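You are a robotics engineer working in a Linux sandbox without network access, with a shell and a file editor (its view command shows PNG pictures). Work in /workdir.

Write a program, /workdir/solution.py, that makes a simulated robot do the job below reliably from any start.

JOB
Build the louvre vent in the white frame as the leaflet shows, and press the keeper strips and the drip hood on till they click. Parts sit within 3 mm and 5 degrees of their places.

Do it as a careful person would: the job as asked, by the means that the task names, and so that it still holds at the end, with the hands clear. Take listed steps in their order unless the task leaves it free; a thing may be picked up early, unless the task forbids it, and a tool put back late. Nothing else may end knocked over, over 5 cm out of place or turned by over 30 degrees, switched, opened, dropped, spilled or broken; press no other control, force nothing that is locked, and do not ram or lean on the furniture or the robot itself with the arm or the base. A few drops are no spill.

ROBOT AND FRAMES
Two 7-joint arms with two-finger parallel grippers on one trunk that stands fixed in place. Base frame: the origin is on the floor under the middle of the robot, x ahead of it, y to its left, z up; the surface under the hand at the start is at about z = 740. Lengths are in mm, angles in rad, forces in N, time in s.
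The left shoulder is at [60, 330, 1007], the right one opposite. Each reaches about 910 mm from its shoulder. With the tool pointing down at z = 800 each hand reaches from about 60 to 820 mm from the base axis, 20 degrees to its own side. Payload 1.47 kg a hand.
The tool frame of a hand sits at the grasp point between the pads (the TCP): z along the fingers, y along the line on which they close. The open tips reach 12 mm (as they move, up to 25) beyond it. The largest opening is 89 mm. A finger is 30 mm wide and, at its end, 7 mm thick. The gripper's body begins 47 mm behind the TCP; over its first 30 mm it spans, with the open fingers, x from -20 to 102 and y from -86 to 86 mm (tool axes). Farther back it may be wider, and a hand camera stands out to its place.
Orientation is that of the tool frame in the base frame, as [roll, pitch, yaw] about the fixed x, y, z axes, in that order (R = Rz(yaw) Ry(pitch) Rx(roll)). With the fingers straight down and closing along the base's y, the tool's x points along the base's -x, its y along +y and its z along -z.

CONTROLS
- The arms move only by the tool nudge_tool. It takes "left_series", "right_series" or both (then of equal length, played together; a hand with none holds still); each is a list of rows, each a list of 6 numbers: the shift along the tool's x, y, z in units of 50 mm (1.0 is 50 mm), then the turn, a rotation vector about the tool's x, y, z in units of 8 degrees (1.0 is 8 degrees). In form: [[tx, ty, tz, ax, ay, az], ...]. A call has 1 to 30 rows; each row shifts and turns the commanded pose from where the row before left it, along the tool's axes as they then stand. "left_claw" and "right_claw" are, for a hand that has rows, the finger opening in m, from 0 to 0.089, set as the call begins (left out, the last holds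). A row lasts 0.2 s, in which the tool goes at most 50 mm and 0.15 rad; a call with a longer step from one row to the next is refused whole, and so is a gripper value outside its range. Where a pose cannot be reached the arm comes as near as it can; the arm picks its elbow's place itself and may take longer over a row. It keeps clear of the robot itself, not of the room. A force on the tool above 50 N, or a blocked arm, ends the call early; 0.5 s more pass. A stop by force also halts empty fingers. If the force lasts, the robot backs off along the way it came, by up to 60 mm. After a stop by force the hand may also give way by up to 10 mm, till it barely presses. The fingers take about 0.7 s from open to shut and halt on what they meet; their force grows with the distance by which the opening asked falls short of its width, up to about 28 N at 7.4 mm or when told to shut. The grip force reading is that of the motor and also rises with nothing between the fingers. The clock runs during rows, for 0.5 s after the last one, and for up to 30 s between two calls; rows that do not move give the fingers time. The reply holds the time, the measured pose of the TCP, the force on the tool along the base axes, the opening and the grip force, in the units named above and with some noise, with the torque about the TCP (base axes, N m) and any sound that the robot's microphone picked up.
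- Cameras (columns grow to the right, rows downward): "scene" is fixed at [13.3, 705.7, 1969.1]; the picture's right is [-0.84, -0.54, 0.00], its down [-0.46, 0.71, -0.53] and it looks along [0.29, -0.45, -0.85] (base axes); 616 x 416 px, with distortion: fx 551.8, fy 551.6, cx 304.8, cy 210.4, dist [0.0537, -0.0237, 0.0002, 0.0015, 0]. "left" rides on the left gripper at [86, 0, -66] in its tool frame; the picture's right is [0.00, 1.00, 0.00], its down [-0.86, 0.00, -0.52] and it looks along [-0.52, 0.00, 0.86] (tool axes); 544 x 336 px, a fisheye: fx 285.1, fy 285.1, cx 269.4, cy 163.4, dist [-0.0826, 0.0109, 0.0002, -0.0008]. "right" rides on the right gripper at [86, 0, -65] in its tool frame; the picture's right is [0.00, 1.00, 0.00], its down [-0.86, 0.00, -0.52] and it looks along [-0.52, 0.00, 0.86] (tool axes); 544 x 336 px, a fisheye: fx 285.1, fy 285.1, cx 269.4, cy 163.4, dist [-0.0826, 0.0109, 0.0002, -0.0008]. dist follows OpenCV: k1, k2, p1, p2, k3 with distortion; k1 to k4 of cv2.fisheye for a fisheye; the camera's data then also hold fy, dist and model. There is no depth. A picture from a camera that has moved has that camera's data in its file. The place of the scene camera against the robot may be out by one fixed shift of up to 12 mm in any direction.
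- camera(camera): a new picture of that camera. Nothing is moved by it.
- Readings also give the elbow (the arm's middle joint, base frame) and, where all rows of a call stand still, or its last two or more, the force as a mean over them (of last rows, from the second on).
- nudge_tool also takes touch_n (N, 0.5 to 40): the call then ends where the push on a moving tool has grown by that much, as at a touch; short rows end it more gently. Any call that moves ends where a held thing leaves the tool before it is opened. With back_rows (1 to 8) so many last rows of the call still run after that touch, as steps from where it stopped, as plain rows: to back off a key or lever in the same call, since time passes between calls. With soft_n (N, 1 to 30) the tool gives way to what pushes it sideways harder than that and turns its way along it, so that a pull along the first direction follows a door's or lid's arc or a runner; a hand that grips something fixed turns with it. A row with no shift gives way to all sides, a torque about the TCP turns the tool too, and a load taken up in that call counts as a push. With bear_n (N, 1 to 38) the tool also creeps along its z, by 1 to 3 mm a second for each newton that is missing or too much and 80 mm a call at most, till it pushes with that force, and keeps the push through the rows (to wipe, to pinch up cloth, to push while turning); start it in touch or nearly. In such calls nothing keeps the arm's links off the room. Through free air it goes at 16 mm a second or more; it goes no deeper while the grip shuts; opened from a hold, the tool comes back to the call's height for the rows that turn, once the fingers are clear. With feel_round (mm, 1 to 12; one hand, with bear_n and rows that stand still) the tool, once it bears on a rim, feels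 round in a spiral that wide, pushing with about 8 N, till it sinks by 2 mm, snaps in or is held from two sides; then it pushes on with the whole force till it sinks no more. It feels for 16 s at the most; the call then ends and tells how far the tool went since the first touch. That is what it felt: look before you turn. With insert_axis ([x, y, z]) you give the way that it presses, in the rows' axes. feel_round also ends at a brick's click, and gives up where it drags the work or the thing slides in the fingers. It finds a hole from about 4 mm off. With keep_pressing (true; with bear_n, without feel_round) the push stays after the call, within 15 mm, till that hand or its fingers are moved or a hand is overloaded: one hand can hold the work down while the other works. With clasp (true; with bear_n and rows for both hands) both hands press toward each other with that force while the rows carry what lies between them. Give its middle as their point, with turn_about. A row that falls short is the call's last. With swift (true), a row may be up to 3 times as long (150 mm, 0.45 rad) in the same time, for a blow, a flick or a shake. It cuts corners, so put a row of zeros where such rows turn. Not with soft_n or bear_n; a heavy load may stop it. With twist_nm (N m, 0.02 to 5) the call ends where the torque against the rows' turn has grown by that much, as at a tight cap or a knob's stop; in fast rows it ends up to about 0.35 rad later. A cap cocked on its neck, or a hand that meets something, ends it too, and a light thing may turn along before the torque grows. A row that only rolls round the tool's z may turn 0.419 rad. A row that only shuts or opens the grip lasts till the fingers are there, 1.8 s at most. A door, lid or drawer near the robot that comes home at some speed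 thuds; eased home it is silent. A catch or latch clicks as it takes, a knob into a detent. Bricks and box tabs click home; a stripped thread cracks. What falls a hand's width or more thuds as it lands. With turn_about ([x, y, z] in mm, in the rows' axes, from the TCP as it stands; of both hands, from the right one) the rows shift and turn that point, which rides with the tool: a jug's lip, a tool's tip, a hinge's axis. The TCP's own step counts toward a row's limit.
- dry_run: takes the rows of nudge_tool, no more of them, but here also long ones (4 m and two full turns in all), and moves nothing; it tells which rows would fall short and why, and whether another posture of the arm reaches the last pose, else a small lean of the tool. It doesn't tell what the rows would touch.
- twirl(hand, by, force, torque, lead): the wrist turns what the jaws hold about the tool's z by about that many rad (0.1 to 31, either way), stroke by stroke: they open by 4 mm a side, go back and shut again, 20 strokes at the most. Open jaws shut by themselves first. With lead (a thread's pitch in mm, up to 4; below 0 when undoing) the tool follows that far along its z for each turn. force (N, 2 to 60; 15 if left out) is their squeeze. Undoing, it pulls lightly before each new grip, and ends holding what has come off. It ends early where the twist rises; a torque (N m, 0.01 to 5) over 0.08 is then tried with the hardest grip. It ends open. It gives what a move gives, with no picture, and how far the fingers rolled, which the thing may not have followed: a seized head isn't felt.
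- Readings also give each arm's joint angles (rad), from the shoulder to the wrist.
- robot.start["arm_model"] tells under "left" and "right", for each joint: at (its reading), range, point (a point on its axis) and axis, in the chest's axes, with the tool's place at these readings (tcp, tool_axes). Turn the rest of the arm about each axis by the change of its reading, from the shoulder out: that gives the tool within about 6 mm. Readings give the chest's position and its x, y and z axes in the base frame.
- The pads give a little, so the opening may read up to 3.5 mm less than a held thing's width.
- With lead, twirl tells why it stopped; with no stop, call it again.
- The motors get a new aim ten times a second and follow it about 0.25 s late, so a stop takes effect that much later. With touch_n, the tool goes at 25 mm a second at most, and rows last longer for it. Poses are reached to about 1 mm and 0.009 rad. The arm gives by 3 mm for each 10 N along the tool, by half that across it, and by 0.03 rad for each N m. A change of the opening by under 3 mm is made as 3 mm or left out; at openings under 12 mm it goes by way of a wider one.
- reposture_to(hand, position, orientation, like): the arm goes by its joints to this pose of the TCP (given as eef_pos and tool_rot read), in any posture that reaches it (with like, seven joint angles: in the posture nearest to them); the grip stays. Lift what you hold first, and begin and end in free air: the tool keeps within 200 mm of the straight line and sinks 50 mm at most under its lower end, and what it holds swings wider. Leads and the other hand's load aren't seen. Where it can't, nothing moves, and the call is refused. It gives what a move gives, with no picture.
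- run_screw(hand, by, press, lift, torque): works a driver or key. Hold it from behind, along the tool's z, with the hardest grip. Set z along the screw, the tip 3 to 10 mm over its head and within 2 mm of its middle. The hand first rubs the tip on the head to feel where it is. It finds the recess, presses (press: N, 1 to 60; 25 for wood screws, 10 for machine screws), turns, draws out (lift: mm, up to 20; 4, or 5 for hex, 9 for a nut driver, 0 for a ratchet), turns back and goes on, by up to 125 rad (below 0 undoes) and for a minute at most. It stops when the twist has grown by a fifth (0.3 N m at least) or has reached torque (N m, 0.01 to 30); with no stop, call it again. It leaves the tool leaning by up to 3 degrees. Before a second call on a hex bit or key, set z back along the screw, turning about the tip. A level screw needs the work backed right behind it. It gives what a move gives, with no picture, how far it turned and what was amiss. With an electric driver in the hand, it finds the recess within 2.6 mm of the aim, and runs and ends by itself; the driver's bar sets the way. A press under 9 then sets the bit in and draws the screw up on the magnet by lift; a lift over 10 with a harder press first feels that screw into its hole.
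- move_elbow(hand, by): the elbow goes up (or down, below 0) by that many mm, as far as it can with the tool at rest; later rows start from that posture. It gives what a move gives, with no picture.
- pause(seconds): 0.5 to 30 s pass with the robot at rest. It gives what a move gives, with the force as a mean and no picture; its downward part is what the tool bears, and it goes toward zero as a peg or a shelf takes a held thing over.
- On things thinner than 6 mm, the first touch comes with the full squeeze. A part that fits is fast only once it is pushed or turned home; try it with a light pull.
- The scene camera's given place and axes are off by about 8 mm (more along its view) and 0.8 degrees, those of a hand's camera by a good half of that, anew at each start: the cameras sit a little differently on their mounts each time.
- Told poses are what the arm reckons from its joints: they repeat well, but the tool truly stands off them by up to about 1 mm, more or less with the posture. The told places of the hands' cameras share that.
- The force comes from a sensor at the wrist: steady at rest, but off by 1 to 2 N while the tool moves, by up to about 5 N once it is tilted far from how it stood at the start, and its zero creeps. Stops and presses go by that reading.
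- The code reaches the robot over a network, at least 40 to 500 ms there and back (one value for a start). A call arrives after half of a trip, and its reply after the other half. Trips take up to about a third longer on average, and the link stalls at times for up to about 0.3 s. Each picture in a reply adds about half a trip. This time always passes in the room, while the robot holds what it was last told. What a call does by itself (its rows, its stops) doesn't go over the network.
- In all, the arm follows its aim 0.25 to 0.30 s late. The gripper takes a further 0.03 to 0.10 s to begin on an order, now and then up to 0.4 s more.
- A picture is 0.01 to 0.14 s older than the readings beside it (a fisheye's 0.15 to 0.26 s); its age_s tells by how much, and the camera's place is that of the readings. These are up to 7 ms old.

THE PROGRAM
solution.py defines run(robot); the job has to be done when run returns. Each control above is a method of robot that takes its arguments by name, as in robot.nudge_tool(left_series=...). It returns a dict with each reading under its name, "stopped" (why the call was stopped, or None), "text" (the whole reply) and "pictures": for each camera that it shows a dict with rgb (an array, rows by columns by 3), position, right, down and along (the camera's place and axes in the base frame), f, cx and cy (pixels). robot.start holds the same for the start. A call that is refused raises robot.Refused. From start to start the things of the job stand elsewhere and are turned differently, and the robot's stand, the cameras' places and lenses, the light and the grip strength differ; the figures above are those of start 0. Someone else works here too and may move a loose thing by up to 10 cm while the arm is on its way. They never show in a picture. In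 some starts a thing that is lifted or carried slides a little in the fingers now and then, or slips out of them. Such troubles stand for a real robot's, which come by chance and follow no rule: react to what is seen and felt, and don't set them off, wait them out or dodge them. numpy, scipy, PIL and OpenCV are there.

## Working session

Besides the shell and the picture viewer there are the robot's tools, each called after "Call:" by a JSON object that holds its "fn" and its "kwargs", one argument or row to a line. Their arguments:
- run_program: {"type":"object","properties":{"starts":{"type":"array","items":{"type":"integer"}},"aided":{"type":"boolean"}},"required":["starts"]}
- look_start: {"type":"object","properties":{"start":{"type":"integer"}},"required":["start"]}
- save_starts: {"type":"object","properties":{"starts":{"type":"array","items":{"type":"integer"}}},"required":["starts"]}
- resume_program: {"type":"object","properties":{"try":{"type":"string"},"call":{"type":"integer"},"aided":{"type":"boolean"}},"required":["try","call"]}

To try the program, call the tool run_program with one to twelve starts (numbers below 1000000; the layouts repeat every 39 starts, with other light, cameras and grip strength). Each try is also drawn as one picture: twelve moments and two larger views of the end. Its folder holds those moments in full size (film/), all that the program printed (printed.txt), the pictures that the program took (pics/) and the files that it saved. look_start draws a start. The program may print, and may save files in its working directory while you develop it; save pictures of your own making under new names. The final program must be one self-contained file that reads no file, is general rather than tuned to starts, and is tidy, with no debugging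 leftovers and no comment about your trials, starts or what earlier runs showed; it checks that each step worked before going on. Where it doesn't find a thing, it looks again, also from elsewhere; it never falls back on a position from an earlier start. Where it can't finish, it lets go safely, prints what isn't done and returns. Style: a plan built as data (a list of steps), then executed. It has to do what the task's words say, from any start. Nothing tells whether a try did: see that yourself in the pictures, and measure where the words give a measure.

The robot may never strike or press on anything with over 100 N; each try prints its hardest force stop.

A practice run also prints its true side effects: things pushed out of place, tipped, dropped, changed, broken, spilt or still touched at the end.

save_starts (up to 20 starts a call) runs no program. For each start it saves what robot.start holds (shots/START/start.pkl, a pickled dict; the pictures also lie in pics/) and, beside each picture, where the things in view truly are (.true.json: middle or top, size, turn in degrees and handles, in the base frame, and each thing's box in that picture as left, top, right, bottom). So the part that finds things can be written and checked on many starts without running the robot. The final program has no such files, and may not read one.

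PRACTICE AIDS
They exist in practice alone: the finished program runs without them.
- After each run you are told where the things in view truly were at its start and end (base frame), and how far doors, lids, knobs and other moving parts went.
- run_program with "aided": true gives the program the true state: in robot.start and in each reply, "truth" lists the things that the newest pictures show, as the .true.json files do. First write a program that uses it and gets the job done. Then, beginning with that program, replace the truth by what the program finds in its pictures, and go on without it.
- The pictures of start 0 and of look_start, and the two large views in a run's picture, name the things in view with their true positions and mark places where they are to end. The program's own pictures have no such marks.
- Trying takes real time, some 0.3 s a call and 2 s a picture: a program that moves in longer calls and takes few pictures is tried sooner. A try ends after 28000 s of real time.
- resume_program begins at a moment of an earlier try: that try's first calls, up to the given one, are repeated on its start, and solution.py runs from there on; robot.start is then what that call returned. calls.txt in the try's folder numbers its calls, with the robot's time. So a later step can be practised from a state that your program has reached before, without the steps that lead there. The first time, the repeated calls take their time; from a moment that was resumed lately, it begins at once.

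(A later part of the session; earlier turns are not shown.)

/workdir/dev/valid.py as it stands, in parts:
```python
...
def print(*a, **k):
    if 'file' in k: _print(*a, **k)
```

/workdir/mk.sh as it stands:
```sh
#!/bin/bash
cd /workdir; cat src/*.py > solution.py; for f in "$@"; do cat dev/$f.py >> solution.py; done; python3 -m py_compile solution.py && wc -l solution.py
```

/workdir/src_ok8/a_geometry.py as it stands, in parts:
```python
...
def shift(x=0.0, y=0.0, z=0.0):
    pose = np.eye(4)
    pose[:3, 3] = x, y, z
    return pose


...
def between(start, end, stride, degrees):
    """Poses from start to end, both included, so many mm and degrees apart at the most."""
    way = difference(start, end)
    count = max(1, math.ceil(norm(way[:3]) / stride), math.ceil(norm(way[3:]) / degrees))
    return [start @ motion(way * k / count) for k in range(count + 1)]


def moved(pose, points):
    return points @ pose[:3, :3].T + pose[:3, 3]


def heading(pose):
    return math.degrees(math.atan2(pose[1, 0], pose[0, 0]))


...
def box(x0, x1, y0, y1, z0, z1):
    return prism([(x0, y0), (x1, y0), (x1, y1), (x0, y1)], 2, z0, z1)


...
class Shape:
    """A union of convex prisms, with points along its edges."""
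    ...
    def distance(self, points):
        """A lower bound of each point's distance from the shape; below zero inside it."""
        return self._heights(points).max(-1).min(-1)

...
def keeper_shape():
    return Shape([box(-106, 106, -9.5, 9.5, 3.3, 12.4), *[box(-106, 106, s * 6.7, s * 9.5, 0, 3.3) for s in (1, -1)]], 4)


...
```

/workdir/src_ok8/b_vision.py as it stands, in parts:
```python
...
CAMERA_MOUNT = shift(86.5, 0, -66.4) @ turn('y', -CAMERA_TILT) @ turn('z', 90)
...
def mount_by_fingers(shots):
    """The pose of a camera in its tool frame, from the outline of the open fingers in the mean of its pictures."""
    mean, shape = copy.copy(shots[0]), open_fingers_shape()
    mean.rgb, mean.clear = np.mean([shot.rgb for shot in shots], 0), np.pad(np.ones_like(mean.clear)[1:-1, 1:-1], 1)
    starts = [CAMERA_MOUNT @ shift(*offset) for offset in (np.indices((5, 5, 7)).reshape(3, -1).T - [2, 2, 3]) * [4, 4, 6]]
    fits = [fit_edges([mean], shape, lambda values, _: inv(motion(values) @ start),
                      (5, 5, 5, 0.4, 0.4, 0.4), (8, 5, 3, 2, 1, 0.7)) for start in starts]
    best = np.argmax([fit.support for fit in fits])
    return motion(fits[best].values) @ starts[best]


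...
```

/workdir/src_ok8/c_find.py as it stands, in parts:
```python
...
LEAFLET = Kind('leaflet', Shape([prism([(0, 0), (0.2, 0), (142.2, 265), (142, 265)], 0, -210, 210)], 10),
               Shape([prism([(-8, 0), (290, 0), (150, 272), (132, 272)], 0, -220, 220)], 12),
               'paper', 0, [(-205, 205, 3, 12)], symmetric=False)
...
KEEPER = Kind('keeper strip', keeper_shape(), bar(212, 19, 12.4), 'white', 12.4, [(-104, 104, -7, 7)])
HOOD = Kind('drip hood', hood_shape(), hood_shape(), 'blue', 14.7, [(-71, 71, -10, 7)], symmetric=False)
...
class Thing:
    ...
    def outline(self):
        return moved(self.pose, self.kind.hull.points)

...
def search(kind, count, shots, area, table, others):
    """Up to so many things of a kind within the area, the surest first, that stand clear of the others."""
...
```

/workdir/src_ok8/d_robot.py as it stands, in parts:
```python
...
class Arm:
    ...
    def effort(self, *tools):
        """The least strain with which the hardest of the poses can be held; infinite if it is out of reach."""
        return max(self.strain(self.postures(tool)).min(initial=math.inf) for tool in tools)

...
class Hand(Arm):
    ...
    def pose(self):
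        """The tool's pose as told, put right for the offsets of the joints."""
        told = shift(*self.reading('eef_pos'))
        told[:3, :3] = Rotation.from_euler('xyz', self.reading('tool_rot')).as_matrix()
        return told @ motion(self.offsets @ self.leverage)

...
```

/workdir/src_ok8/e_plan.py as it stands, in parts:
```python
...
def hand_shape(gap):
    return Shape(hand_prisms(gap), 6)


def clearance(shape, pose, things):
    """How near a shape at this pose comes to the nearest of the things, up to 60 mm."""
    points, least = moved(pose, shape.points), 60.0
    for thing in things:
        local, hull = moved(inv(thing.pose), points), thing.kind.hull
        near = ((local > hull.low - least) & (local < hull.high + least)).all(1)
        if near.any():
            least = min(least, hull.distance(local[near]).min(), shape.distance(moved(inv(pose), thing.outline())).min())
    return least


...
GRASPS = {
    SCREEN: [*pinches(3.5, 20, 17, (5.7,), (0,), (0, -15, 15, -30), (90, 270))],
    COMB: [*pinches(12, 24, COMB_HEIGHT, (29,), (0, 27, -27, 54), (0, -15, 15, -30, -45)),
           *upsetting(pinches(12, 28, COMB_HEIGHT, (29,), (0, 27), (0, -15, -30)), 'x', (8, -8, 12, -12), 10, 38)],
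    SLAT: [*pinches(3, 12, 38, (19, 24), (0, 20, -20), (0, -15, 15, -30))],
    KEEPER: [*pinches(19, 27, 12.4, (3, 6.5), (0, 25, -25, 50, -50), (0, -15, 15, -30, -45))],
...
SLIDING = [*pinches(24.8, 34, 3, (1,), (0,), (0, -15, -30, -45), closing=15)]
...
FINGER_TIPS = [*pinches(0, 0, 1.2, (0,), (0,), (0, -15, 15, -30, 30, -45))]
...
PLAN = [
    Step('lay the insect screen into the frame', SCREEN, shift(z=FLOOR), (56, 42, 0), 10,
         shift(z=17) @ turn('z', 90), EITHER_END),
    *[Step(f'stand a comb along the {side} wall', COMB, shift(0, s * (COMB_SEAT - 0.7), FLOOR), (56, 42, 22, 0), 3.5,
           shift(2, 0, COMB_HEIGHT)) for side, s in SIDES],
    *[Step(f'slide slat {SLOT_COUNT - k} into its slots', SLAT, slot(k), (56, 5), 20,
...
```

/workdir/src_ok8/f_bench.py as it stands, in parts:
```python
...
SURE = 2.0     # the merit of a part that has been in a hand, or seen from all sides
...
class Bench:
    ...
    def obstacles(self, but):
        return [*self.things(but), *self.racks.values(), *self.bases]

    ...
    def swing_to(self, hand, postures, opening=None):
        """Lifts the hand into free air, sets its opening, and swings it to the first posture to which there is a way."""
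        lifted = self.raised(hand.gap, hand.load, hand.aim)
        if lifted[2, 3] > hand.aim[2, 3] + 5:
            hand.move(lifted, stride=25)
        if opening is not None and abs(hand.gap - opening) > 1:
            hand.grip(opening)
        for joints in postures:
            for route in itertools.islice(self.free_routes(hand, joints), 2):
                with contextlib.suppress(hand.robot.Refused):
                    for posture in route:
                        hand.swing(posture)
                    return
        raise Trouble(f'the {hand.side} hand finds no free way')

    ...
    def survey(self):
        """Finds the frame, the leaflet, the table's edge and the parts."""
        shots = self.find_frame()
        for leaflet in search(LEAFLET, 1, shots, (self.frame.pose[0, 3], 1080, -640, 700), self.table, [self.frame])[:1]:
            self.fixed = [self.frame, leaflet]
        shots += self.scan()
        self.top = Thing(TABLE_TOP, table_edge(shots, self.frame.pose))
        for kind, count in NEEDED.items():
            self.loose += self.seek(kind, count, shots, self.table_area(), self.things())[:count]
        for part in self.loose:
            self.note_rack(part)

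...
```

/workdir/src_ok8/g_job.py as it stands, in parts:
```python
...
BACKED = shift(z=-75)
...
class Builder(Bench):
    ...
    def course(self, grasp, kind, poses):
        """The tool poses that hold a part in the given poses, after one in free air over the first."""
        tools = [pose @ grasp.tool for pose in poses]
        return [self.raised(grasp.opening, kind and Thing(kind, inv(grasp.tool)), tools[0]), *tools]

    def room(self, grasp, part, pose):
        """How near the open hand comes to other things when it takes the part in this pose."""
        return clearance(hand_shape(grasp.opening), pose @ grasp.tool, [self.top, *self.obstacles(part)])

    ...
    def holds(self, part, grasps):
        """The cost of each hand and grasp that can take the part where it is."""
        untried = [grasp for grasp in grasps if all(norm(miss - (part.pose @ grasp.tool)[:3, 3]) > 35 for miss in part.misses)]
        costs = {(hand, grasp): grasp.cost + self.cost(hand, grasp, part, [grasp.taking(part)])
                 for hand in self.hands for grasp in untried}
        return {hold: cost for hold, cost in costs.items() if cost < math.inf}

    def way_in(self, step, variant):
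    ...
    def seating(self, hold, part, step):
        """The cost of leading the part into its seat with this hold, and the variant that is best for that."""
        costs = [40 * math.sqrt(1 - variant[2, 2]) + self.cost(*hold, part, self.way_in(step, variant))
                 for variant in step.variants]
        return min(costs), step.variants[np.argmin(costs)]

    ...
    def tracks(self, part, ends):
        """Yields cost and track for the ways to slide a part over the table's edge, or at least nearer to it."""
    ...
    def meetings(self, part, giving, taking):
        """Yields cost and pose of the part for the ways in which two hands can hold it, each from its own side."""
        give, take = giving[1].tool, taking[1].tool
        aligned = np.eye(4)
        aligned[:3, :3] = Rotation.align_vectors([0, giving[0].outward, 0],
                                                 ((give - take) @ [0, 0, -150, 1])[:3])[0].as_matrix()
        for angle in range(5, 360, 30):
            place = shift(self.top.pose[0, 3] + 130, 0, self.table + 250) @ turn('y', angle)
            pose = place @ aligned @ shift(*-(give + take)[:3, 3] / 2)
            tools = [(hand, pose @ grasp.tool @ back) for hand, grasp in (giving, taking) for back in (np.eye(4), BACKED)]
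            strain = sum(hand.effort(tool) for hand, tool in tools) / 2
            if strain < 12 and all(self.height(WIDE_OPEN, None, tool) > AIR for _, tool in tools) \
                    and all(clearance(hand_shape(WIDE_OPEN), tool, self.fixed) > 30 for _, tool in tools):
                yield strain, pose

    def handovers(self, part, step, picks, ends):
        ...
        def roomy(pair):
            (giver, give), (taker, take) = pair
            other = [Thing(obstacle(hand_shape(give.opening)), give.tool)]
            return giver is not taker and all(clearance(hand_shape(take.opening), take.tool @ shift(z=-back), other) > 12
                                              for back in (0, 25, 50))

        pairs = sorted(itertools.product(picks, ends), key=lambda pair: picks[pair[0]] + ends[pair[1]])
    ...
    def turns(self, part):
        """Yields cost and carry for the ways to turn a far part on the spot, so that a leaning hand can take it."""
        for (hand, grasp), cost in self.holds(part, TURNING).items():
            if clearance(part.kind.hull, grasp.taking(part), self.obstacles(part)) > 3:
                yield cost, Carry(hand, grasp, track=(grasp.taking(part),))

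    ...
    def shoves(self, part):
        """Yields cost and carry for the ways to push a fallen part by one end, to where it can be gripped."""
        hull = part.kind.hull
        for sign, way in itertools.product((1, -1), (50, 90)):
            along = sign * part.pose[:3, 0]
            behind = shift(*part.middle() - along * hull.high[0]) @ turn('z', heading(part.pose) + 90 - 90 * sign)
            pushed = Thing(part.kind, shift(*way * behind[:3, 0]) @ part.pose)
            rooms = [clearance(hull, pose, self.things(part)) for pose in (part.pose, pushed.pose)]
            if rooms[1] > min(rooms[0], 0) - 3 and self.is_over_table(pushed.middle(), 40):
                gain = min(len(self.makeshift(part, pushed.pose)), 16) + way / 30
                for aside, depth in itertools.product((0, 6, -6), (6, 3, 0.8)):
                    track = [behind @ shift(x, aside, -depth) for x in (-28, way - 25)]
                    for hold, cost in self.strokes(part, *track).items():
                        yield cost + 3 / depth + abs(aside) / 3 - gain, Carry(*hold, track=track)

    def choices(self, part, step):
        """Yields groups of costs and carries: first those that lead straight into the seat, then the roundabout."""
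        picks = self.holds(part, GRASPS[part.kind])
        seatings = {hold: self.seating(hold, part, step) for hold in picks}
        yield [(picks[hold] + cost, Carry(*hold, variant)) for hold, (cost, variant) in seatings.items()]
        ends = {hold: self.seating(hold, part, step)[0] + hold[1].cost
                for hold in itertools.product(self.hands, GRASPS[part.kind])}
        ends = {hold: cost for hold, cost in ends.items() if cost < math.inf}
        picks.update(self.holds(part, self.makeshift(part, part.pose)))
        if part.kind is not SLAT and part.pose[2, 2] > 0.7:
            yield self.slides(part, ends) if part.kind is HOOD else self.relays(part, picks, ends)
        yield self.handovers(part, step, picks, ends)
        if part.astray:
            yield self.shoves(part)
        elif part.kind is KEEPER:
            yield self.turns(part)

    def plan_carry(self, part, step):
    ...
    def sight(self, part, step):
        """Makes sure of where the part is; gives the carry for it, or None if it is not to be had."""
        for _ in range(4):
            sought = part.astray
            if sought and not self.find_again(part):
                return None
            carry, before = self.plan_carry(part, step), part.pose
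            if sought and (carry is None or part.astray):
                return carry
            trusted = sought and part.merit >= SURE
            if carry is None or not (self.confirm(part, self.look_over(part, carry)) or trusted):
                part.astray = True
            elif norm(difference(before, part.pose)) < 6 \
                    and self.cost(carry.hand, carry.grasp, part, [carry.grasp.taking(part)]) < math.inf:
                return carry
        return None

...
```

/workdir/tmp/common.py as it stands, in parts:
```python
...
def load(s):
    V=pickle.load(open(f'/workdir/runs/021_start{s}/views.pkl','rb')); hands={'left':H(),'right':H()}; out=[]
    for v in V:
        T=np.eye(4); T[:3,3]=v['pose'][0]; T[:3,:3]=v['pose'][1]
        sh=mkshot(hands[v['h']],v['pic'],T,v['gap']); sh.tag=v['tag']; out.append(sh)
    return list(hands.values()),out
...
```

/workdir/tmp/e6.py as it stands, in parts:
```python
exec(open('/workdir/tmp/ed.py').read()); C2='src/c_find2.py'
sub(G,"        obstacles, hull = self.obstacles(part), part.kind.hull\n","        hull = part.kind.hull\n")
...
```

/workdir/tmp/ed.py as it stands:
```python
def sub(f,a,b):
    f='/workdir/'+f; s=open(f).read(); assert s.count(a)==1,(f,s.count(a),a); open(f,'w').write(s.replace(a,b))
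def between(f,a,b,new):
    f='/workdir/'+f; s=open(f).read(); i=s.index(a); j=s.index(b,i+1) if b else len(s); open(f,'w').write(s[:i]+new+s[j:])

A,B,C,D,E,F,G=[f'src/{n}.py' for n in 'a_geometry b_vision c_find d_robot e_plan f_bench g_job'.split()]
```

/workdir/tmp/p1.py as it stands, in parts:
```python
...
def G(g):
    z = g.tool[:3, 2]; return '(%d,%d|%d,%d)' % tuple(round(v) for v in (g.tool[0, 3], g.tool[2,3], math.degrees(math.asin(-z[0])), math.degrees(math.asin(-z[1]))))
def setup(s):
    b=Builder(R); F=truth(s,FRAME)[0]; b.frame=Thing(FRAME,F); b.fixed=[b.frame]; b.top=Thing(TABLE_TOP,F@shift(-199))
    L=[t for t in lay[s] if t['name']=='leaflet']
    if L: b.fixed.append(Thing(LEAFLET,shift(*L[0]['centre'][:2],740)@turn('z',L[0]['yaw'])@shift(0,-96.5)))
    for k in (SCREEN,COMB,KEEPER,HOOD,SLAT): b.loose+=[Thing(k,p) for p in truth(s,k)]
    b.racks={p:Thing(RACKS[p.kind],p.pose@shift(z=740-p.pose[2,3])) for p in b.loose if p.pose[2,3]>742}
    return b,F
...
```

```bash
cd /workdir; export OMP_NUM_THREADS=1 OPENBLAS_NUM_THREADS=1; (timeout 560 python3 tmp/p1.py $(seq 0 2 38) > tmp/p1a.out 2>&1 &) ; timeout 560 python3 tmp/p1.py $(seq 1 2 38) > tmp/p1b.out 2>&1; sleep 5; cat tmp/p1a.out tmp/p1b.out | sort -n | cut -c1-230
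```

```text
                                ^^^^^^
    c=b.plan_carry(part,st); o+=c.hand.side[0].upper()+G(c.grasp)+('TIP' if c.grasp.upset[2,2]<0.999 else '')
  File "/workdir/tmp/p1.py", line 22, in <module>
0 16s sR(0,30|0,0) cL(0,54|0,0) cR(0,54|0,0) kL(0,28|0,0) kL(0,31|0,0) dR(0,26|0,0)>-179,-320|180 L(45,10|0,0)
AttributeError: 'NoneType' object has no attribute 'hand'
Traceback (most recent call last):
1 14s sR(0,30|0,0) cL(0,54|0,0) cR(0,54|0,0) kL(0,28|0,0) kL(-2,31|-15,0) dR(0,26|0,0)>-179,-320|0 L(-45,10|0,0)
2 15s sR(0,30|0,0) cR(0,54|0,0) cR(0,54|0,0) kL(25,28|0,0) kL(0,28|0,0) dR(0,26|0,0)>-179,-355|0 R(-42,13|15,0)
3 16s sR(0,30|0,0) cL(0,54|0,0) cR(0,54|0,0) kL(0,28|0,0) kL(2,31|15,0) dR(6,29|-15,0)>-179,-285|0 L(-45,10|0,0)
4 16s sR(0,30|0,0) cL(0,54|0,0) cL(0,54|0,0) kL(0,28|0,0) kL(-3,32|-30,0) dR(0,26|0,0)>-179,-320|180 L(45,10|0,0)
5 18s sR(0,30|0,0) cL(0,54|0,0) cR(0,54|0,0) kL(0,28|0,0) kL(7,29|45,0)TW>273,290|-116 L(3,32|30,0) dR(0,26|0,0)>-179,-355|0 L(-45,10|0,0)
6 16s sR(0,30|0,0) cL(0,54|0,0) cR(0,54|0,0) kL(0,28|0,0) kL(-3,32|-30,0) dR(0,26|0,0)>-179,-320|180 L(45,10|0,0)
7 12s sR(0,30|0,0) cR(-3,57|-15,0) cR(0,54|0,0) kL(0,28|0,0) kL(7,31|45,0) dR(0,30|30,0)>-179,-355|180 R(48,13|15,0)
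8 17s sR(0,30|0,0) cL(0,54|0,0) cR(0,54|0,0) kL(0,28|0,0) kL(0,28|0,0) dR(6,29|-15,0)>-179,-285|0 L(-45,10|0,0)
9 16s sR(0,30|0,0) cL(-3,57|-15,0) cR(0,54|0,0) kL(0,28|0,0) kL(0,28|0,0) dR(-6,29|15,0)>-179,-355|180 R(42,13|-15,0)
10 16s sR(0,30|0,0) cL(0,54|0,0) cR(0,54|0,0) kL(0,28|0,0) kL(0,28|0,0) dR(0,26|0,0)>90,-355|-74>-179,-355|0 R(-42,13|15,0)
11 17s sR(0,30|0,0) cR(0,54|0,0) cR(0,54|0,0) kL(0,28|0,0) kL(0,28|0,0) dR(0,26|0,0)>-179,-285|180 L(45,10|0,0)
12 17s sR(0,30|0,0) cL(0,54|0,0) cR(0,54|0,0) kL(0,28|0,0) kL(7,29|45,0)TW>226,387|-119 L(3,32|30,0) dR(0,26|0,0)>90,-355|-84>-179,-355|0 L(-48,13|-15,0)
13 17s sR(0,30|0,0) cR(0,54|0,0) cR(0,54|0,0) kL(0,28|0,0) kL(0,28|0,0) dR(0,26|0,0)>-179,-355|180 R(42,13|-15,0)
14 19s sR(0,30|0,0) cL(0,54|0,0) cR(0,54|0,0) kL(0,28|0,0) kL(0,28|0,0) dR(0,26|0,0)>90,-320|-114>-179,-320|180 L(45,10|0,0)
15 16s sR(0,30|0,0) cL(0,54|0,0) cR(-3,57|-15,0) kL(0,28|0,0) kL(0,28|0,0) dR(7,29|45,0)>-179,-355|0 L(-45,10|0,0)
16 12s sR(0,33|0,15) cL(0,54|0,0) cR(0,54|0,0) kL(0,28|0,0) kL(-3,32|-30,0) dR(-6,29|15,0)>90,-355|-143>-179,-355|0 L(-48,13|-15,0)
17 19s sR(0,30|0,0) cL(0,54|0,0) cR(0,54|0,0) kL(0,28|0,0) kL(-90,32|0,0)>150,330|-59 L(0,28|0,0) dR(0,26|0,0)>-179,-285|0 L(-45,10|0,0)
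18 18s sR(0,30|0,0) cR(0,54|0,0) cR(0,54|0,0)TIP kL(-2,31|-15,0) kR(-90,40|-30,0)>-30,-330|119 R(0,28|0,0) dR(0,26|0,0)>-179,-285|0 L(-45,10|0,0)
19 15s sR(0,30|0,0) cL(-3,57|-15,0) cR(0,54|0,0) kL(0,28|0,0) kL(-7,29|-45,0)TW>182,272|-65 L(-3,32|-30,0) dR(0,30|30,0)>-179,-320|0 L(-48,13|-15,0)
20 16s sR(0,30|0,0) cR(0,54|0,0) cR(0,54|0,0) kL(0,28|0,0) kL(0,28|0,0) dR(0,30|-30,0)>-179,-355|180 R(45,10|0,0)
21 18s sR(0,30|0,0) cR(0,54|0,0) cR(0,54|0,0) kL(0,28|0,0) kL(0,28|0,0) dR(0,26|0,0)>-179,-320|0 L(-45,10|0,0)
22 15s sR(0,30|0,0) cL(0,54|0,0) cR(0,54|0,0) kL(0,28|0,0) kL(0,28|0,0) dR(-7,29|-45,0)>180,-355|79>-179,-355|180 L(45,10|0,0)
23 15s sR(0,30|0,0) cR(0,54|0,0) cR(0,54|0,0) kL(0,28|0,0) kL(2,31|15,0) dR(0,26|0,0)>-179,-285|0 L(-48,13|-15,0)
24 19s sR(0,30|0,0) cL(0,54|0,0) cR(0,54|0,0) kL(0,28|0,0) kL(0,28|0,0) dR(0,26|0,0)>-179,-285|0 L(-45,10|0,0)
25 17s sR(0,30|0,0) cL(0,54|0,0) cR(0,54|0,0) kL(0,28|0,0) kL(-2,31|-15,0) dR(0,26|0,0)>90,-355|-109>-179,-355|180 R(42,13|-15,0)
26 19s sR(0,30|0,0) cR(0,54|0,0) cR(0,54|0,0) kL(0,28|0,0) kL(0,28|0,0) dR(0,26|0,0)>-179,-355|0 R(-42,13|15,0)
27 18s sR(0,30|0,0) cL(0,54|0,0) cR(0,54|0,0) kL(0,28|0,0) kL(-7,29|-45,0)TW>252,359|52 L(-3,32|-30,0) dR(6,29|-15,0)>-179,-320|0 L(-45,10|0,0)
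28 18s sR(0,30|0,0) cL(0,54|0,0) cL(0,54|0,0) kL(0,28|0,0) kL(0,28|0,0) dR(0,26|0,0)>-179,-285|180 L(45,10|0,0)
29 14s sR(0,30|0,0) cL(0,54|0,0) cR(0,54|0,0) kL(0,28|0,0) kL(-28,32|-30,0) dR(0,26|0,0)>90,-355|59>-179,-355|0 R(-42,13|15,0)
30 15s sR(0,30|0,0) cR(-6,58|-30,0) cR(0,54|0,0) kL(0,28|0,0) kL(7,29|45,0)TW>169,272|113 L(3,32|30,0) dR(0,26|0,0)>-179,-355|180 R(48,13|15,0)
31 16s sR(0,30|0,0) cL(0,54|0,0) cR(0,54|0,0) kL(0,28|0,0) kL(0,28|0,0) dR(0,26|0,0)>-179,-320|180 L(45,10|0,0)
33 11s sR(0,30|0,0) cR(-3,57|-15,0) cR(0,54|0,0) kL(25,28|0,0) kL(-2,31|-15,0) dR(0,26|0,0)>90,-355|-89>-179,-355|180 R(48,13|15,0)
35 14s sR(0,30|0,0) cR(-3,57|-15,0) cR(0,54|0,0) kL(0,28|0,0) kL(-7,29|-45,0)TW>163,254|53 L(-3,32|-30,0) dR(6,29|-15,0)>-179,-355|0 R(-38,13|45,0)
37 17s sR(0,30|0,0) cL(0,54|0,0) cR(0,54|0,0) kL(0,28|0,0) kL(0,28|0,0) dR(0,26|0,0)>-179,-355|0 R(-42,13|15,0)
```

```bash
cd /workdir; ls pics wip dev; ls runs | head -20
```

```text
dev:
all0.py
arm0.py
crop.py
dbg.py
drops.py
e1.py
e10.py
e11.py
e12.py
e13.py
e2.py
e3.py
e4.py
e5.py
e6.py
e7.py
e8.py
e9.py
err.py
falls.py
fit0.py
hood.py
hood2.py
kin0.py
lib0.py
mont.py
only.py
push1.py
pv.py
show.py
slidex.py
valid.py
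vis0.py

pics:

wip:
c_find2.py
002_start1
004_start0
005_start0
006_start0
007_start1
008_start1
009_start1
010_start1
011_start1
012_start1
013_start1
014_start1
015_start1
016_start1
017_start1
018_start1
018_start6
019_start1
019_start6
020_start1
```

```bash
cd /workdir; export OMP_NUM_THREADS=1 OPENBLAS_NUM_THREADS=1; sed -i "s/c=b.plan_carry(part,st); o+=/c=b.plan_carry(part,st)\n                    if c is None: raise Trouble()\n                    o+=/" tmp/p1.py; (timeout 560 python3 tmp/p1.py 32 34 > tmp/p1a.out 2>&1 &) ; timeout 560 python3 tmp/p1.py 36 38 > tmp/p1b.out 2>&1; sleep 15; cat tmp/p1a.out tmp/p1b.out; python3 - <<'E'
import pickle
lay=pickle.load(open('/workdir/tmp/lay.pkl','rb'))
for t in lay[32]: print(t['name'],t['centre'],t['yaw'])
E
ls runs | grep -E "start(32|71|110|149|188)$"
```

```text
32 9s sR(0,34|0,30) cL(0,54|0,0) cL(-3,57|-15,0) kL(-2,31|-15,0) kL(-32,31|-45,0) d FAIL
34 12s sR(0,30|0,0) cR(0,54|0,0) cR(0,54|0,0) kL(0,28|0,0) kL(-7,31|-45,0) dR(0,26|0,0)>-179,-355|0 R(-39,14|30,0)
36 19s sR(0,30|0,0) cR(0,54|0,0) cR(0,54|0,0) kL(0,28|0,0) kL(0,28|0,0) dR(0,26|0,0)>-179,-285|180 L(45,10|0,0)
38 11s sR(0,33|0,15) cL(-3,57|-15,0) cR(0,54|0,0) kL(-2,31|-15,0) kL(7,29|45,0)TW>225,203|147 L(7,31|45,0) dR(0,26|0,0)>-179,-285|0 L(-48,13|-15,0)LEAN12
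insect screen [593.0, -279.0, 748.0] 147.0
black slat comb [631.0, -26.0, 767.0] -90.0
black slat comb [631.0, -78.0, 767.0] -90.0
louvre slat [531.0, 405.0, 764.0] -90.0
louvre slat [561.0, 405.0, 764.0] -90.0
louvre slat [591.0, 405.0, 764.0] -90.0
louvre slat [621.0, 405.0, 764.0] -90.0
louvre slat [651.0, 405.0, 764.0] -90.0
louvre slat [681.0, 405.0, 764.0] -90.0
louvre slat [711.0, 405.0, 764.0] -90.0
white keeper strip [766.0, 430.0, 746.0] -4.0
white keeper strip [917.0, 471.0, 746.0] -84.0
drip hood [818.0, -29.0, 747.0] 75.0
021_start32
037_start71
038_start71
040_start110
041_start110
042_start110
045_start149
047_start188
050_start32
```

```bash
cd /workdir; grep -A22 "drip hood onto" runs/047_start188/log.txt | cut -c1-200; echo; grep -A12 "drip hood onto" runs/050_start32/log.txt | cut -c1-200; grep "^32" tmp/p1.out
```

```text
459 == press the drip hood onto the far wall t 801.0
459  plan (817.8 -29.1 739.8|75.3) right grasp(-7 0 29|lean -45 0|yaw -0) (817.8 -29.1 739.8|50.3) 2.1s
465  confirm True [ 1.07  0.43  0.   -0.  ] sup [0.96 0.36 0.42 0.53 0.5  0.95 0.96] 0.94 178
474  slid to (818.5 -28.3 739.8|50.5) gap 22.4
474  plan (818.5 -28.3 739.8|50.5) right grasp(-7 0 29|lean -45 0|yaw -0) (755.5 -185.5 739.8|50.5) > (486.5 -185.2 739.8|179.9) 2.0s
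479  confirm False [0.07 4.65 0.   1.53] sup [0.31 0.44 0.33 0.43 0.33 0.39 0.34] 0.36 166
483 search drip hood 1 0.1s 0.89(811.7 -23.3 739.8|56.5) 0.51(824.1 -31.5 739.8|-123.5)
483  plan (811.7 -23.3 739.8|56.5) right grasp(-7 0 29|lean -45 0|yaw -0) (755.5 -185.5 739.8|56.5) > (486.5 -185.2 739.8|179.9) 1.9s
486  confirm True [-0.44 -0.19  0.    0.  ] sup [0.96 0.52 0.49 0.52 0.5  0.29 0.36] 0.96 166
498  slid to (486.2 -186.3 739.8|-179.9) gap 24.9
498  plan (486.2 -186.3 739.8|-179.9) left grasp(42 -0 13|lean -15 0|yaw -0) lean 12 0.7s
501     REFUSED left [-0.52 -0.51 -0.18  2.18 -0.09  1.46  1.77] -> [ 0.64  0.91  0.42  1.   -0.12  1.43 -0.61] it found no way there; nothing moved
505  confirm True [0.74 0.41 0.   0.  ] sup [0.92 0.92 0.36 0.42 0.4  0.92 0.92] 0.92 123
513  picked gap 24.9 grip 28.0
516  measure load [ 0.61 -0.3  -1.59  0.67 -1.23  0.43] sup [0.88 0.77 0.77] gap 24.9
523    at [-0.25 -0.48  3.62] F [0.2  0.02 0.1 ] M [-70.  23. 108.]
523  lead_in -> None [-0.25 -0.48  3.62] F [-0.2 -0.6 -0.4]
535     heard: snap F [-5.2  1.3 24.9]
536    bear [  0.   0. -38.] 6 [[-8, 2, 19], [-5, 1, 23], [-5, 1, 25], [0, 0, 0]]
537   stroke 38 N short 1.0 [ 0.  -7.5 14.7]
542   stroke 0 N short 0.7 [ 0.  -7.5 14.7]
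544 end: cpu 74 wall 609

32 8s sR(0,35|0,30) cL(0,54|0,0) cL(-3,57|-15,0) kL(-2,31|-15,0) kL(-32,31|-45,0) dR(-6,29|-40,17)TW-25>152,-164|75 R(-7,29|-45,0)>90,-320|50>-179,-320|180 L(42,17|-15,0)LEAN8
```

```bash
cd /workdir; export OMP_NUM_THREADS=1 OPENBLAS_NUM_THREADS=1; cat > tmp/p5.py <<'E'
exec(open('/workdir/tmp/p1.py').read().split('#MAIN')[0])
s=int(sys.argv[1]); b,F=setup(s)
for st in PLAN[:-1]:
    part=[p for p in b.loose if p.kind is st.kind][0]
    b.loose.remove(part); part.pose=F@st.seat; b.fixed.append(part)
st=PLAN[-1]; part=b.loose[0]
print(F[:3,3], [(t.kind.name,t.pose[:3,3],heading(t.pose)) for t in b.fixed[:2]])
ends = {hold: b.seating(hold, part, st)[0] + hold[1].cost for hold in itertools.product(b.hands, GRASPS[part.kind])}
ends = {h:c for h,c in ends.items() if c<math.inf}
print('ends',[(h[0].side,G(h[1]),round(c,1)) for h,c in ends.items()])
print('firsts',[(h[0].side,G(h[1]),round(c,1)) for h,c in b.holds(part,SLIDING).items()])
for g in SLIDING:
    for h in b.hands:
        above,*_,tool=b.course(g,HOOD,[part.pose])
        print(h.side,G(g),round(h.effort(above,tool),1),round(tool[2,1],2),round(b.room(g,part,part.pose),1),round(clearance(hand_shape(g.opening), above, b.fixed),1))
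for cost,track in b.tracks(part,ends):
    poses = [pose for a, c in zip((part.pose, *track), track) for pose in between(a, c, 25, 15)[1:]]
    rooms = [clearance(part.kind.hull, pose, b.obstacles(part)) for pose in poses]
    print(round(cost,1),[ '%d,%d|%d'%(*(p-F)[:2,3],heading(p)) for p in track], round(min(rooms),1))
E
python3 tmp/p5.py 32
```

```text
[666. 135. 740.] [('frame', array([666., 135., 740.]), 0.0), ('screen', array([666., 135., 753.]), 0.0)]
ends [('left', '(-45,10|0,0)', np.float64(9.6)), ('left', '(-42,13|15,0)', np.float64(13.2)), ('left', '(42,13|-15,0)', np.float64(12.2)), ('left', '(-48,13|-15,0)', np.float64(9.4)), ('left', '(39,14|-30,0)', np.float64(11.0)), ('left', '(38,13|-45,0)', np.float64(11.8)), ('left', '(-45,10|0,0)', np.float64(9.6)), ('left', '(-48,13|-15,0)', np.float64(9.4)), ('left', '(42,13|-15,0)', np.float64(12.2)), ('left', '(-42,13|15,0)', np.float64(13.2)), ('left', '(-51,14|-30,0)', np.float64(11.5)), ('left', '(-54,10|0,0)', np.float64(10.1)), ('left', '(-51,13|15,0)', np.float64(13.6)), ('left', '(51,13|-15,0)', np.float64(13.1)), ('left', '(-57,13|-15,0)', np.float64(10.1)), ('left', '(48,14|-30,0)', np.float64(11.9)), ('left', '(47,13|-45,0)', np.float64(12.8)), ('left', '(-54,10|0,0)', np.float64(10.1)), ('left', '(-57,13|-15,0)', np.float64(10.1)), ('left', '(51,13|-15,0)', np.float64(13.1)), ('left', '(-51,13|15,0)', np.float64(13.6)), ('left', '(-45,14|0,0)', np.float64(10.8)), ('left', '(-42,17|15,0)', np.float64(13.6)), ('left', '(42,17|-15,0)', np.float64(12.5)), ('left', '(-48,17|-15,0)', np.float64(10.6)), ('left', '(39,18|-30,0)', np.float64(12.2)), ('left', '(38,17|-45,0)', np.float64(12.9)), ('left', '(-45,14|0,0)', np.float64(10.8)), ('left', '(-48,17|-15,0)', np.float64(10.6)), ('left', '(42,17|-15,0)', np.float64(12.5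)), ('left', '(-42,17|15,0)', np.float64(13.6)), ('left', '(-51,18|-30,0)', np.float64(10.9)), ('left', '(-54,14|0,0)', np.float64(11.2)), ('left', '(-51,17|15,0)', np.float64(14.0)), ('left', '(51,17|-15,0)', np.float64(13.5)), ('left', '(-57,17|-15,0)', np.float64(11.3)), ('left', '(48,18|-30,0)', np.float64(13.0)), ('left', '(47,17|-45,0)', np.float64(13.8)), ('left', '(-54,14|0,0)', np.float64(11.2)), ('left', '(-57,17|-15,0)', np.float64(11.3)), ('left', '(51,17|-15,0)', np.float64(13.5)), ('left', '(-51,17|15,0)', np.float64(14.0)), ('left', '(-60,18|-30,0)', np.float64(13.7))]
firsts []
right (0,26|0,0) inf 0.0 1.5 39.1
left (0,26|0,0) inf 0.0 1.5 39.1
right (0,26|0,0) inf 0.0 1.5 39.1
left (0,26|0,0) inf 0.0 1.5 39.1
right (-6,29|15,0) inf 0.0 1.5 52.8
left (-6,29|15,0) inf 0.0 1.5 52.8
right (6,29|-15,0) inf 0.0 1.5 42.8
left (6,29|-15,0) inf 0.0 1.5 42.8
right (0,30|30,0) inf 0.0 1.4 51.2
left (0,30|30,0) inf 0.0 1.4 51.2
right (0,30|-30,0) inf 0.0 1.4 47.8
left (0,30|-30,0) inf 0.0 1.4 47.8
right (7,29|45,0) inf 0.0 -1.7 48.6
left (7,29|45,0) inf 0.0 -1.7 48.6
right (-7,29|-45,0) inf 0.0 1.3 50.0
left (-7,29|-45,0) inf 0.0 1.3 50.0
40 ['90,-320|75'] 9.0
9.6 ['-179,-320|0'] -7.1
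9.6 ['90,-320|75', '-179,-320|0'] 9.0
9.6 ['180,-320|75', '-179,-320|0'] 17.1
13.0 ['-179,-320|180'] -7.7
13.0 ['90,-320|75', '-179,-320|180'] 9.0
13.0 ['180,-320|75', '-179,-320|180'] 14.9
40 ['90,-285|75'] 5.7
9.6 ['-179,-285|0'] -7.7
9.6 ['90,-285|75', '-179,-285|0'] -4.1
9.6 ['180,-285|75', '-179,-285|0'] 5.3
12.4 ['-179,-285|180'] -7.7
12.4 ['90,-285|75', '-179,-285|180'] -7.7
12.4 ['180,-285|75', '-179,-285|180'] -7.7
40 ['90,-355|75'] 9.6
9.7 ['-179,-355|0'] -3.4
9.7 ['90,-355|75', '-179,-355|0'] 9.6
9.7 ['180,-355|75', '-179,-355|0'] 17.1
inf ['-179,-355|180'] -7.7
inf ['90,-355|75', '-179,-355|180'] 9.6
inf ['180,-355|75', '-179,-355|180'] 17.1
```

```bash
cd /workdir; grep -n -A22 "def turns" src_ok5/g_job.py; grep -n -A20 "def choices" src_ok5/g_job.py; grep -n "TURNING" src_ok5/*.py
```

```text
98:    def turns(self, part):
99-        """Yields cost and carry for the ways to turn a far part on the spot, so that a leaning hand can take it."""
100-        for (hand, grasp), cost in self.holds(part, TURNING).items():
101-            if clearance(part.kind.hull, grasp.taking(part), self.obstacles(part)) > 3:
102-                yield cost, Carry(hand, grasp, track=(grasp.taking(part),))
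103-
104-    def choices(self, part, step):
105-        """Yields groups of costs and carries: first those that lead straight into the seat, then the roundabout."""
106-        picks = self.holds(part, GRASPS[part.kind])
107-        seatings = {hold: self.seating(hold, part, step) for hold in picks}
108-        yield [(picks[hold] + cost, Carry(*hold, variant)) for hold, (cost, variant) in seatings.items()]
109-        ends = {hold: self.seating(hold, part, step)[0] + hold[1].cost
110-                for hold in itertools.product(self.hands, GRASPS[part.kind])}
111-        ends = {hold: cost for hold, cost in ends.items() if cost < math.inf}
112-        picks.update(self.holds(part, MAKESHIFT.get(part.kind, ())))
113-        yield self.slides(part, ends) if part.kind is HOOD else self.relays(part, picks, ends)
114-        yield self.turns(part)
115-
116-    def plan_carry(self, part, step):
117-        """The best way to take the part on toward its seat, or None if it is out of reach."""
118-        for options in self.choices(part, step):
119-            cost, carry = min(options, key=lambda option: option[0], default=(math.inf, None))
120-            if cost < math.inf:
104:    def choices(self, part, step):
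105-        """Yields groups of costs and carries: first those that lead straight into the seat, then the roundabout."""
106-        picks = self.holds(part, GRASPS[part.kind])
107-        seatings = {hold: self.seating(hold, part, step) for hold in picks}
108-        yield [(picks[hold] + cost, Carry(*hold, variant)) for hold, (cost, variant) in seatings.items()]
109-        ends = {hold: self.seating(hold, part, step)[0] + hold[1].cost
110-                for hold in itertools.product(self.hands, GRASPS[part.kind])}
111-        ends = {hold: cost for hold, cost in ends.items() if cost < math.inf}
112-        picks.update(self.holds(part, MAKESHIFT.get(part.kind, ())))
113-        yield self.slides(part, ends) if part.kind is HOOD else self.relays(part, picks, ends)
114-        yield self.turns(part)
115-
116-    def plan_carry(self, part, step):
117-        """The best way to take the part on toward its seat, or None if it is out of reach."""
118-        for options in self.choices(part, step):
119-            cost, carry = min(options, key=lambda option: option[0], default=(math.inf, None))
120-            if cost < math.inf:
121-                return carry
122-        return None
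123-
124-    def look_over(self, part, carry):
src_ok5/e_plan.py:66:TURNING = upsetting(pinches(20, 52, 8, (1,), (0,), (-45,), closing=12), 'z', (25, -25, 40, -40), 0)
src_ok5/g_job.py:100:        for (hand, grasp), cost in self.holds(part, TURNING).items():
src_ok5/g_job.py:335:            if carry.grasp in SLIDING + TURNING:
```

```bash
cd /workdir; cat > tmp/e7.py <<'E'
exec(open('/workdir/tmp/ed.py').read())
sub(G,'''        if part.astray:
            yield self.shoves(part)
        elif part.kind is KEEPER:
            yield self.turns(part)
''','''        if part.kind in (KEEPER, HOOD) and not part.astray:
            yield self.turns(part)
        yield self.shoves(part)
''')
sub(G,'''            if sought and (carry is None or part.astray):
                return carry
            trusted = sought and part.merit >= SURE
            if carry is None or not (''','''            awkward = carry is None or carry.grasp in FINGER_TIPS
            if sought and (awkward or part.astray):
                return carry
            trusted = sought and part.merit >= SURE
            if awkward or not (''')
sub(G,'push a fallen part by one end','push a part by one end')
# long lines
sub(A,'''    return Shape([box(-106, 106, -9.5, 9.5, 3.3, 12.4), *[box(-106, 106, s * 6.7, s * 9.5, 0, 3.3) for s in (1, -1)]], 4)
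''','''    flanges = [box(-106, 106, s * 6.7, s * 9.5, 0, 3.3) for s in (1, -1)]
    return Shape([box(-106, 106, -9.5, 9.5, 3.3, 12.4), *flanges], 4)
''')
sub(B,'''    starts = [CAMERA_MOUNT @ shift(*offset) for offset in (np.indices((5, 5, 7)).reshape(3, -1).T - [2, 2, 3]) * [4, 4, 6]]
''','''    offsets = itertools.product(range(-8, 9, 4), range(-8, 9, 4), range(-18, 19, 6))
    starts = [CAMERA_MOUNT @ shift(*offset) for offset in offsets]
''')
sub(E,'''    points, least = moved(pose, shape.points), 60.0
''','''    points, back, least = moved(pose, shape.points), inv(pose), 60.0
''')
sub(E,'shape.distance(moved(inv(pose), thing.outline())).min())','shape.distance(moved(back, thing.outline())).min())')
sub(F,'Lifts the hand into free air, sets its opening, and swings it to the first posture to which there is a way.','Lifts the hand into free air, sets its opening, and swings it to the first posture that it can get to.')
sub(F,'''        for leaflet in search(LEAFLET, 1, shots, (self.frame.pose[0, 3], 1080, -640, 700), self.table, [self.frame])[:1]:
''','''        behind = (self.frame.pose[0, 3], 1080, -640, 700)
        for leaflet in search(LEAFLET, 1, shots, behind, self.table, [self.frame])[:1]:
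''')
sub(G,'''        untried = [grasp for grasp in grasps if all(norm(miss - (part.pose @ grasp.tool)[:3, 3]) > 35 for miss in part.misses)]
        costs = {(hand, grasp): grasp.cost + self.cost(hand, grasp, part, [grasp.taking(part)])
                 for hand in self.hands for grasp in untried}
''','''        costs = {(hand, grasp): grasp.cost + self.cost(hand, grasp, part, [grasp.taking(part)])
                 for hand, grasp in itertools.product(self.hands, grasps)
                 if all(norm(miss - (part.pose @ grasp.tool)[:3, 3]) > 35 for miss in part.misses)}
''')
sub(G,'''            tools = [(hand, pose @ grasp.tool @ back) for hand, grasp in (giving, taking) for back in (np.eye(4), BACKED)]
''','''            tools = [(hand, pose @ grasp.tool @ back)
                     for hand, grasp in (giving, taking) for back in (np.eye(4), BACKED)]
''')
sub(G,'''            return giver is not taker and all(clearance(hand_shape(take.opening), take.tool @ shift(z=-back), other) > 12
                                              for back in (0, 25, 50))
''','''            return giver is not taker and all(
                clearance(hand_shape(take.opening), take.tool @ shift(z=-back), other) > 12 for back in (0, 25, 50))
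''')
E
python3 tmp/e7.py; awk 'length>120 {print FILENAME": "FNR": "length}' src/*.py; export OMP_NUM_THREADS=1 OPENBLAS_NUM_THREADS=1; python3 tmp/p1.py 32; ./mk.sh dbg
```

```text
32 11s sR(0,34|0,30) cL(0,54|0,0) cL(-3,57|-15,0) kL(-2,31|-15,0) kL(-32,31|-45,0) dR(-7,29|-45,0)TW>152,-164|50 R(-7,29|-45,0)>90,-320|50>-179,-320|0 L(-48,13|-15,0)LEAN8
1979 solution.py
```

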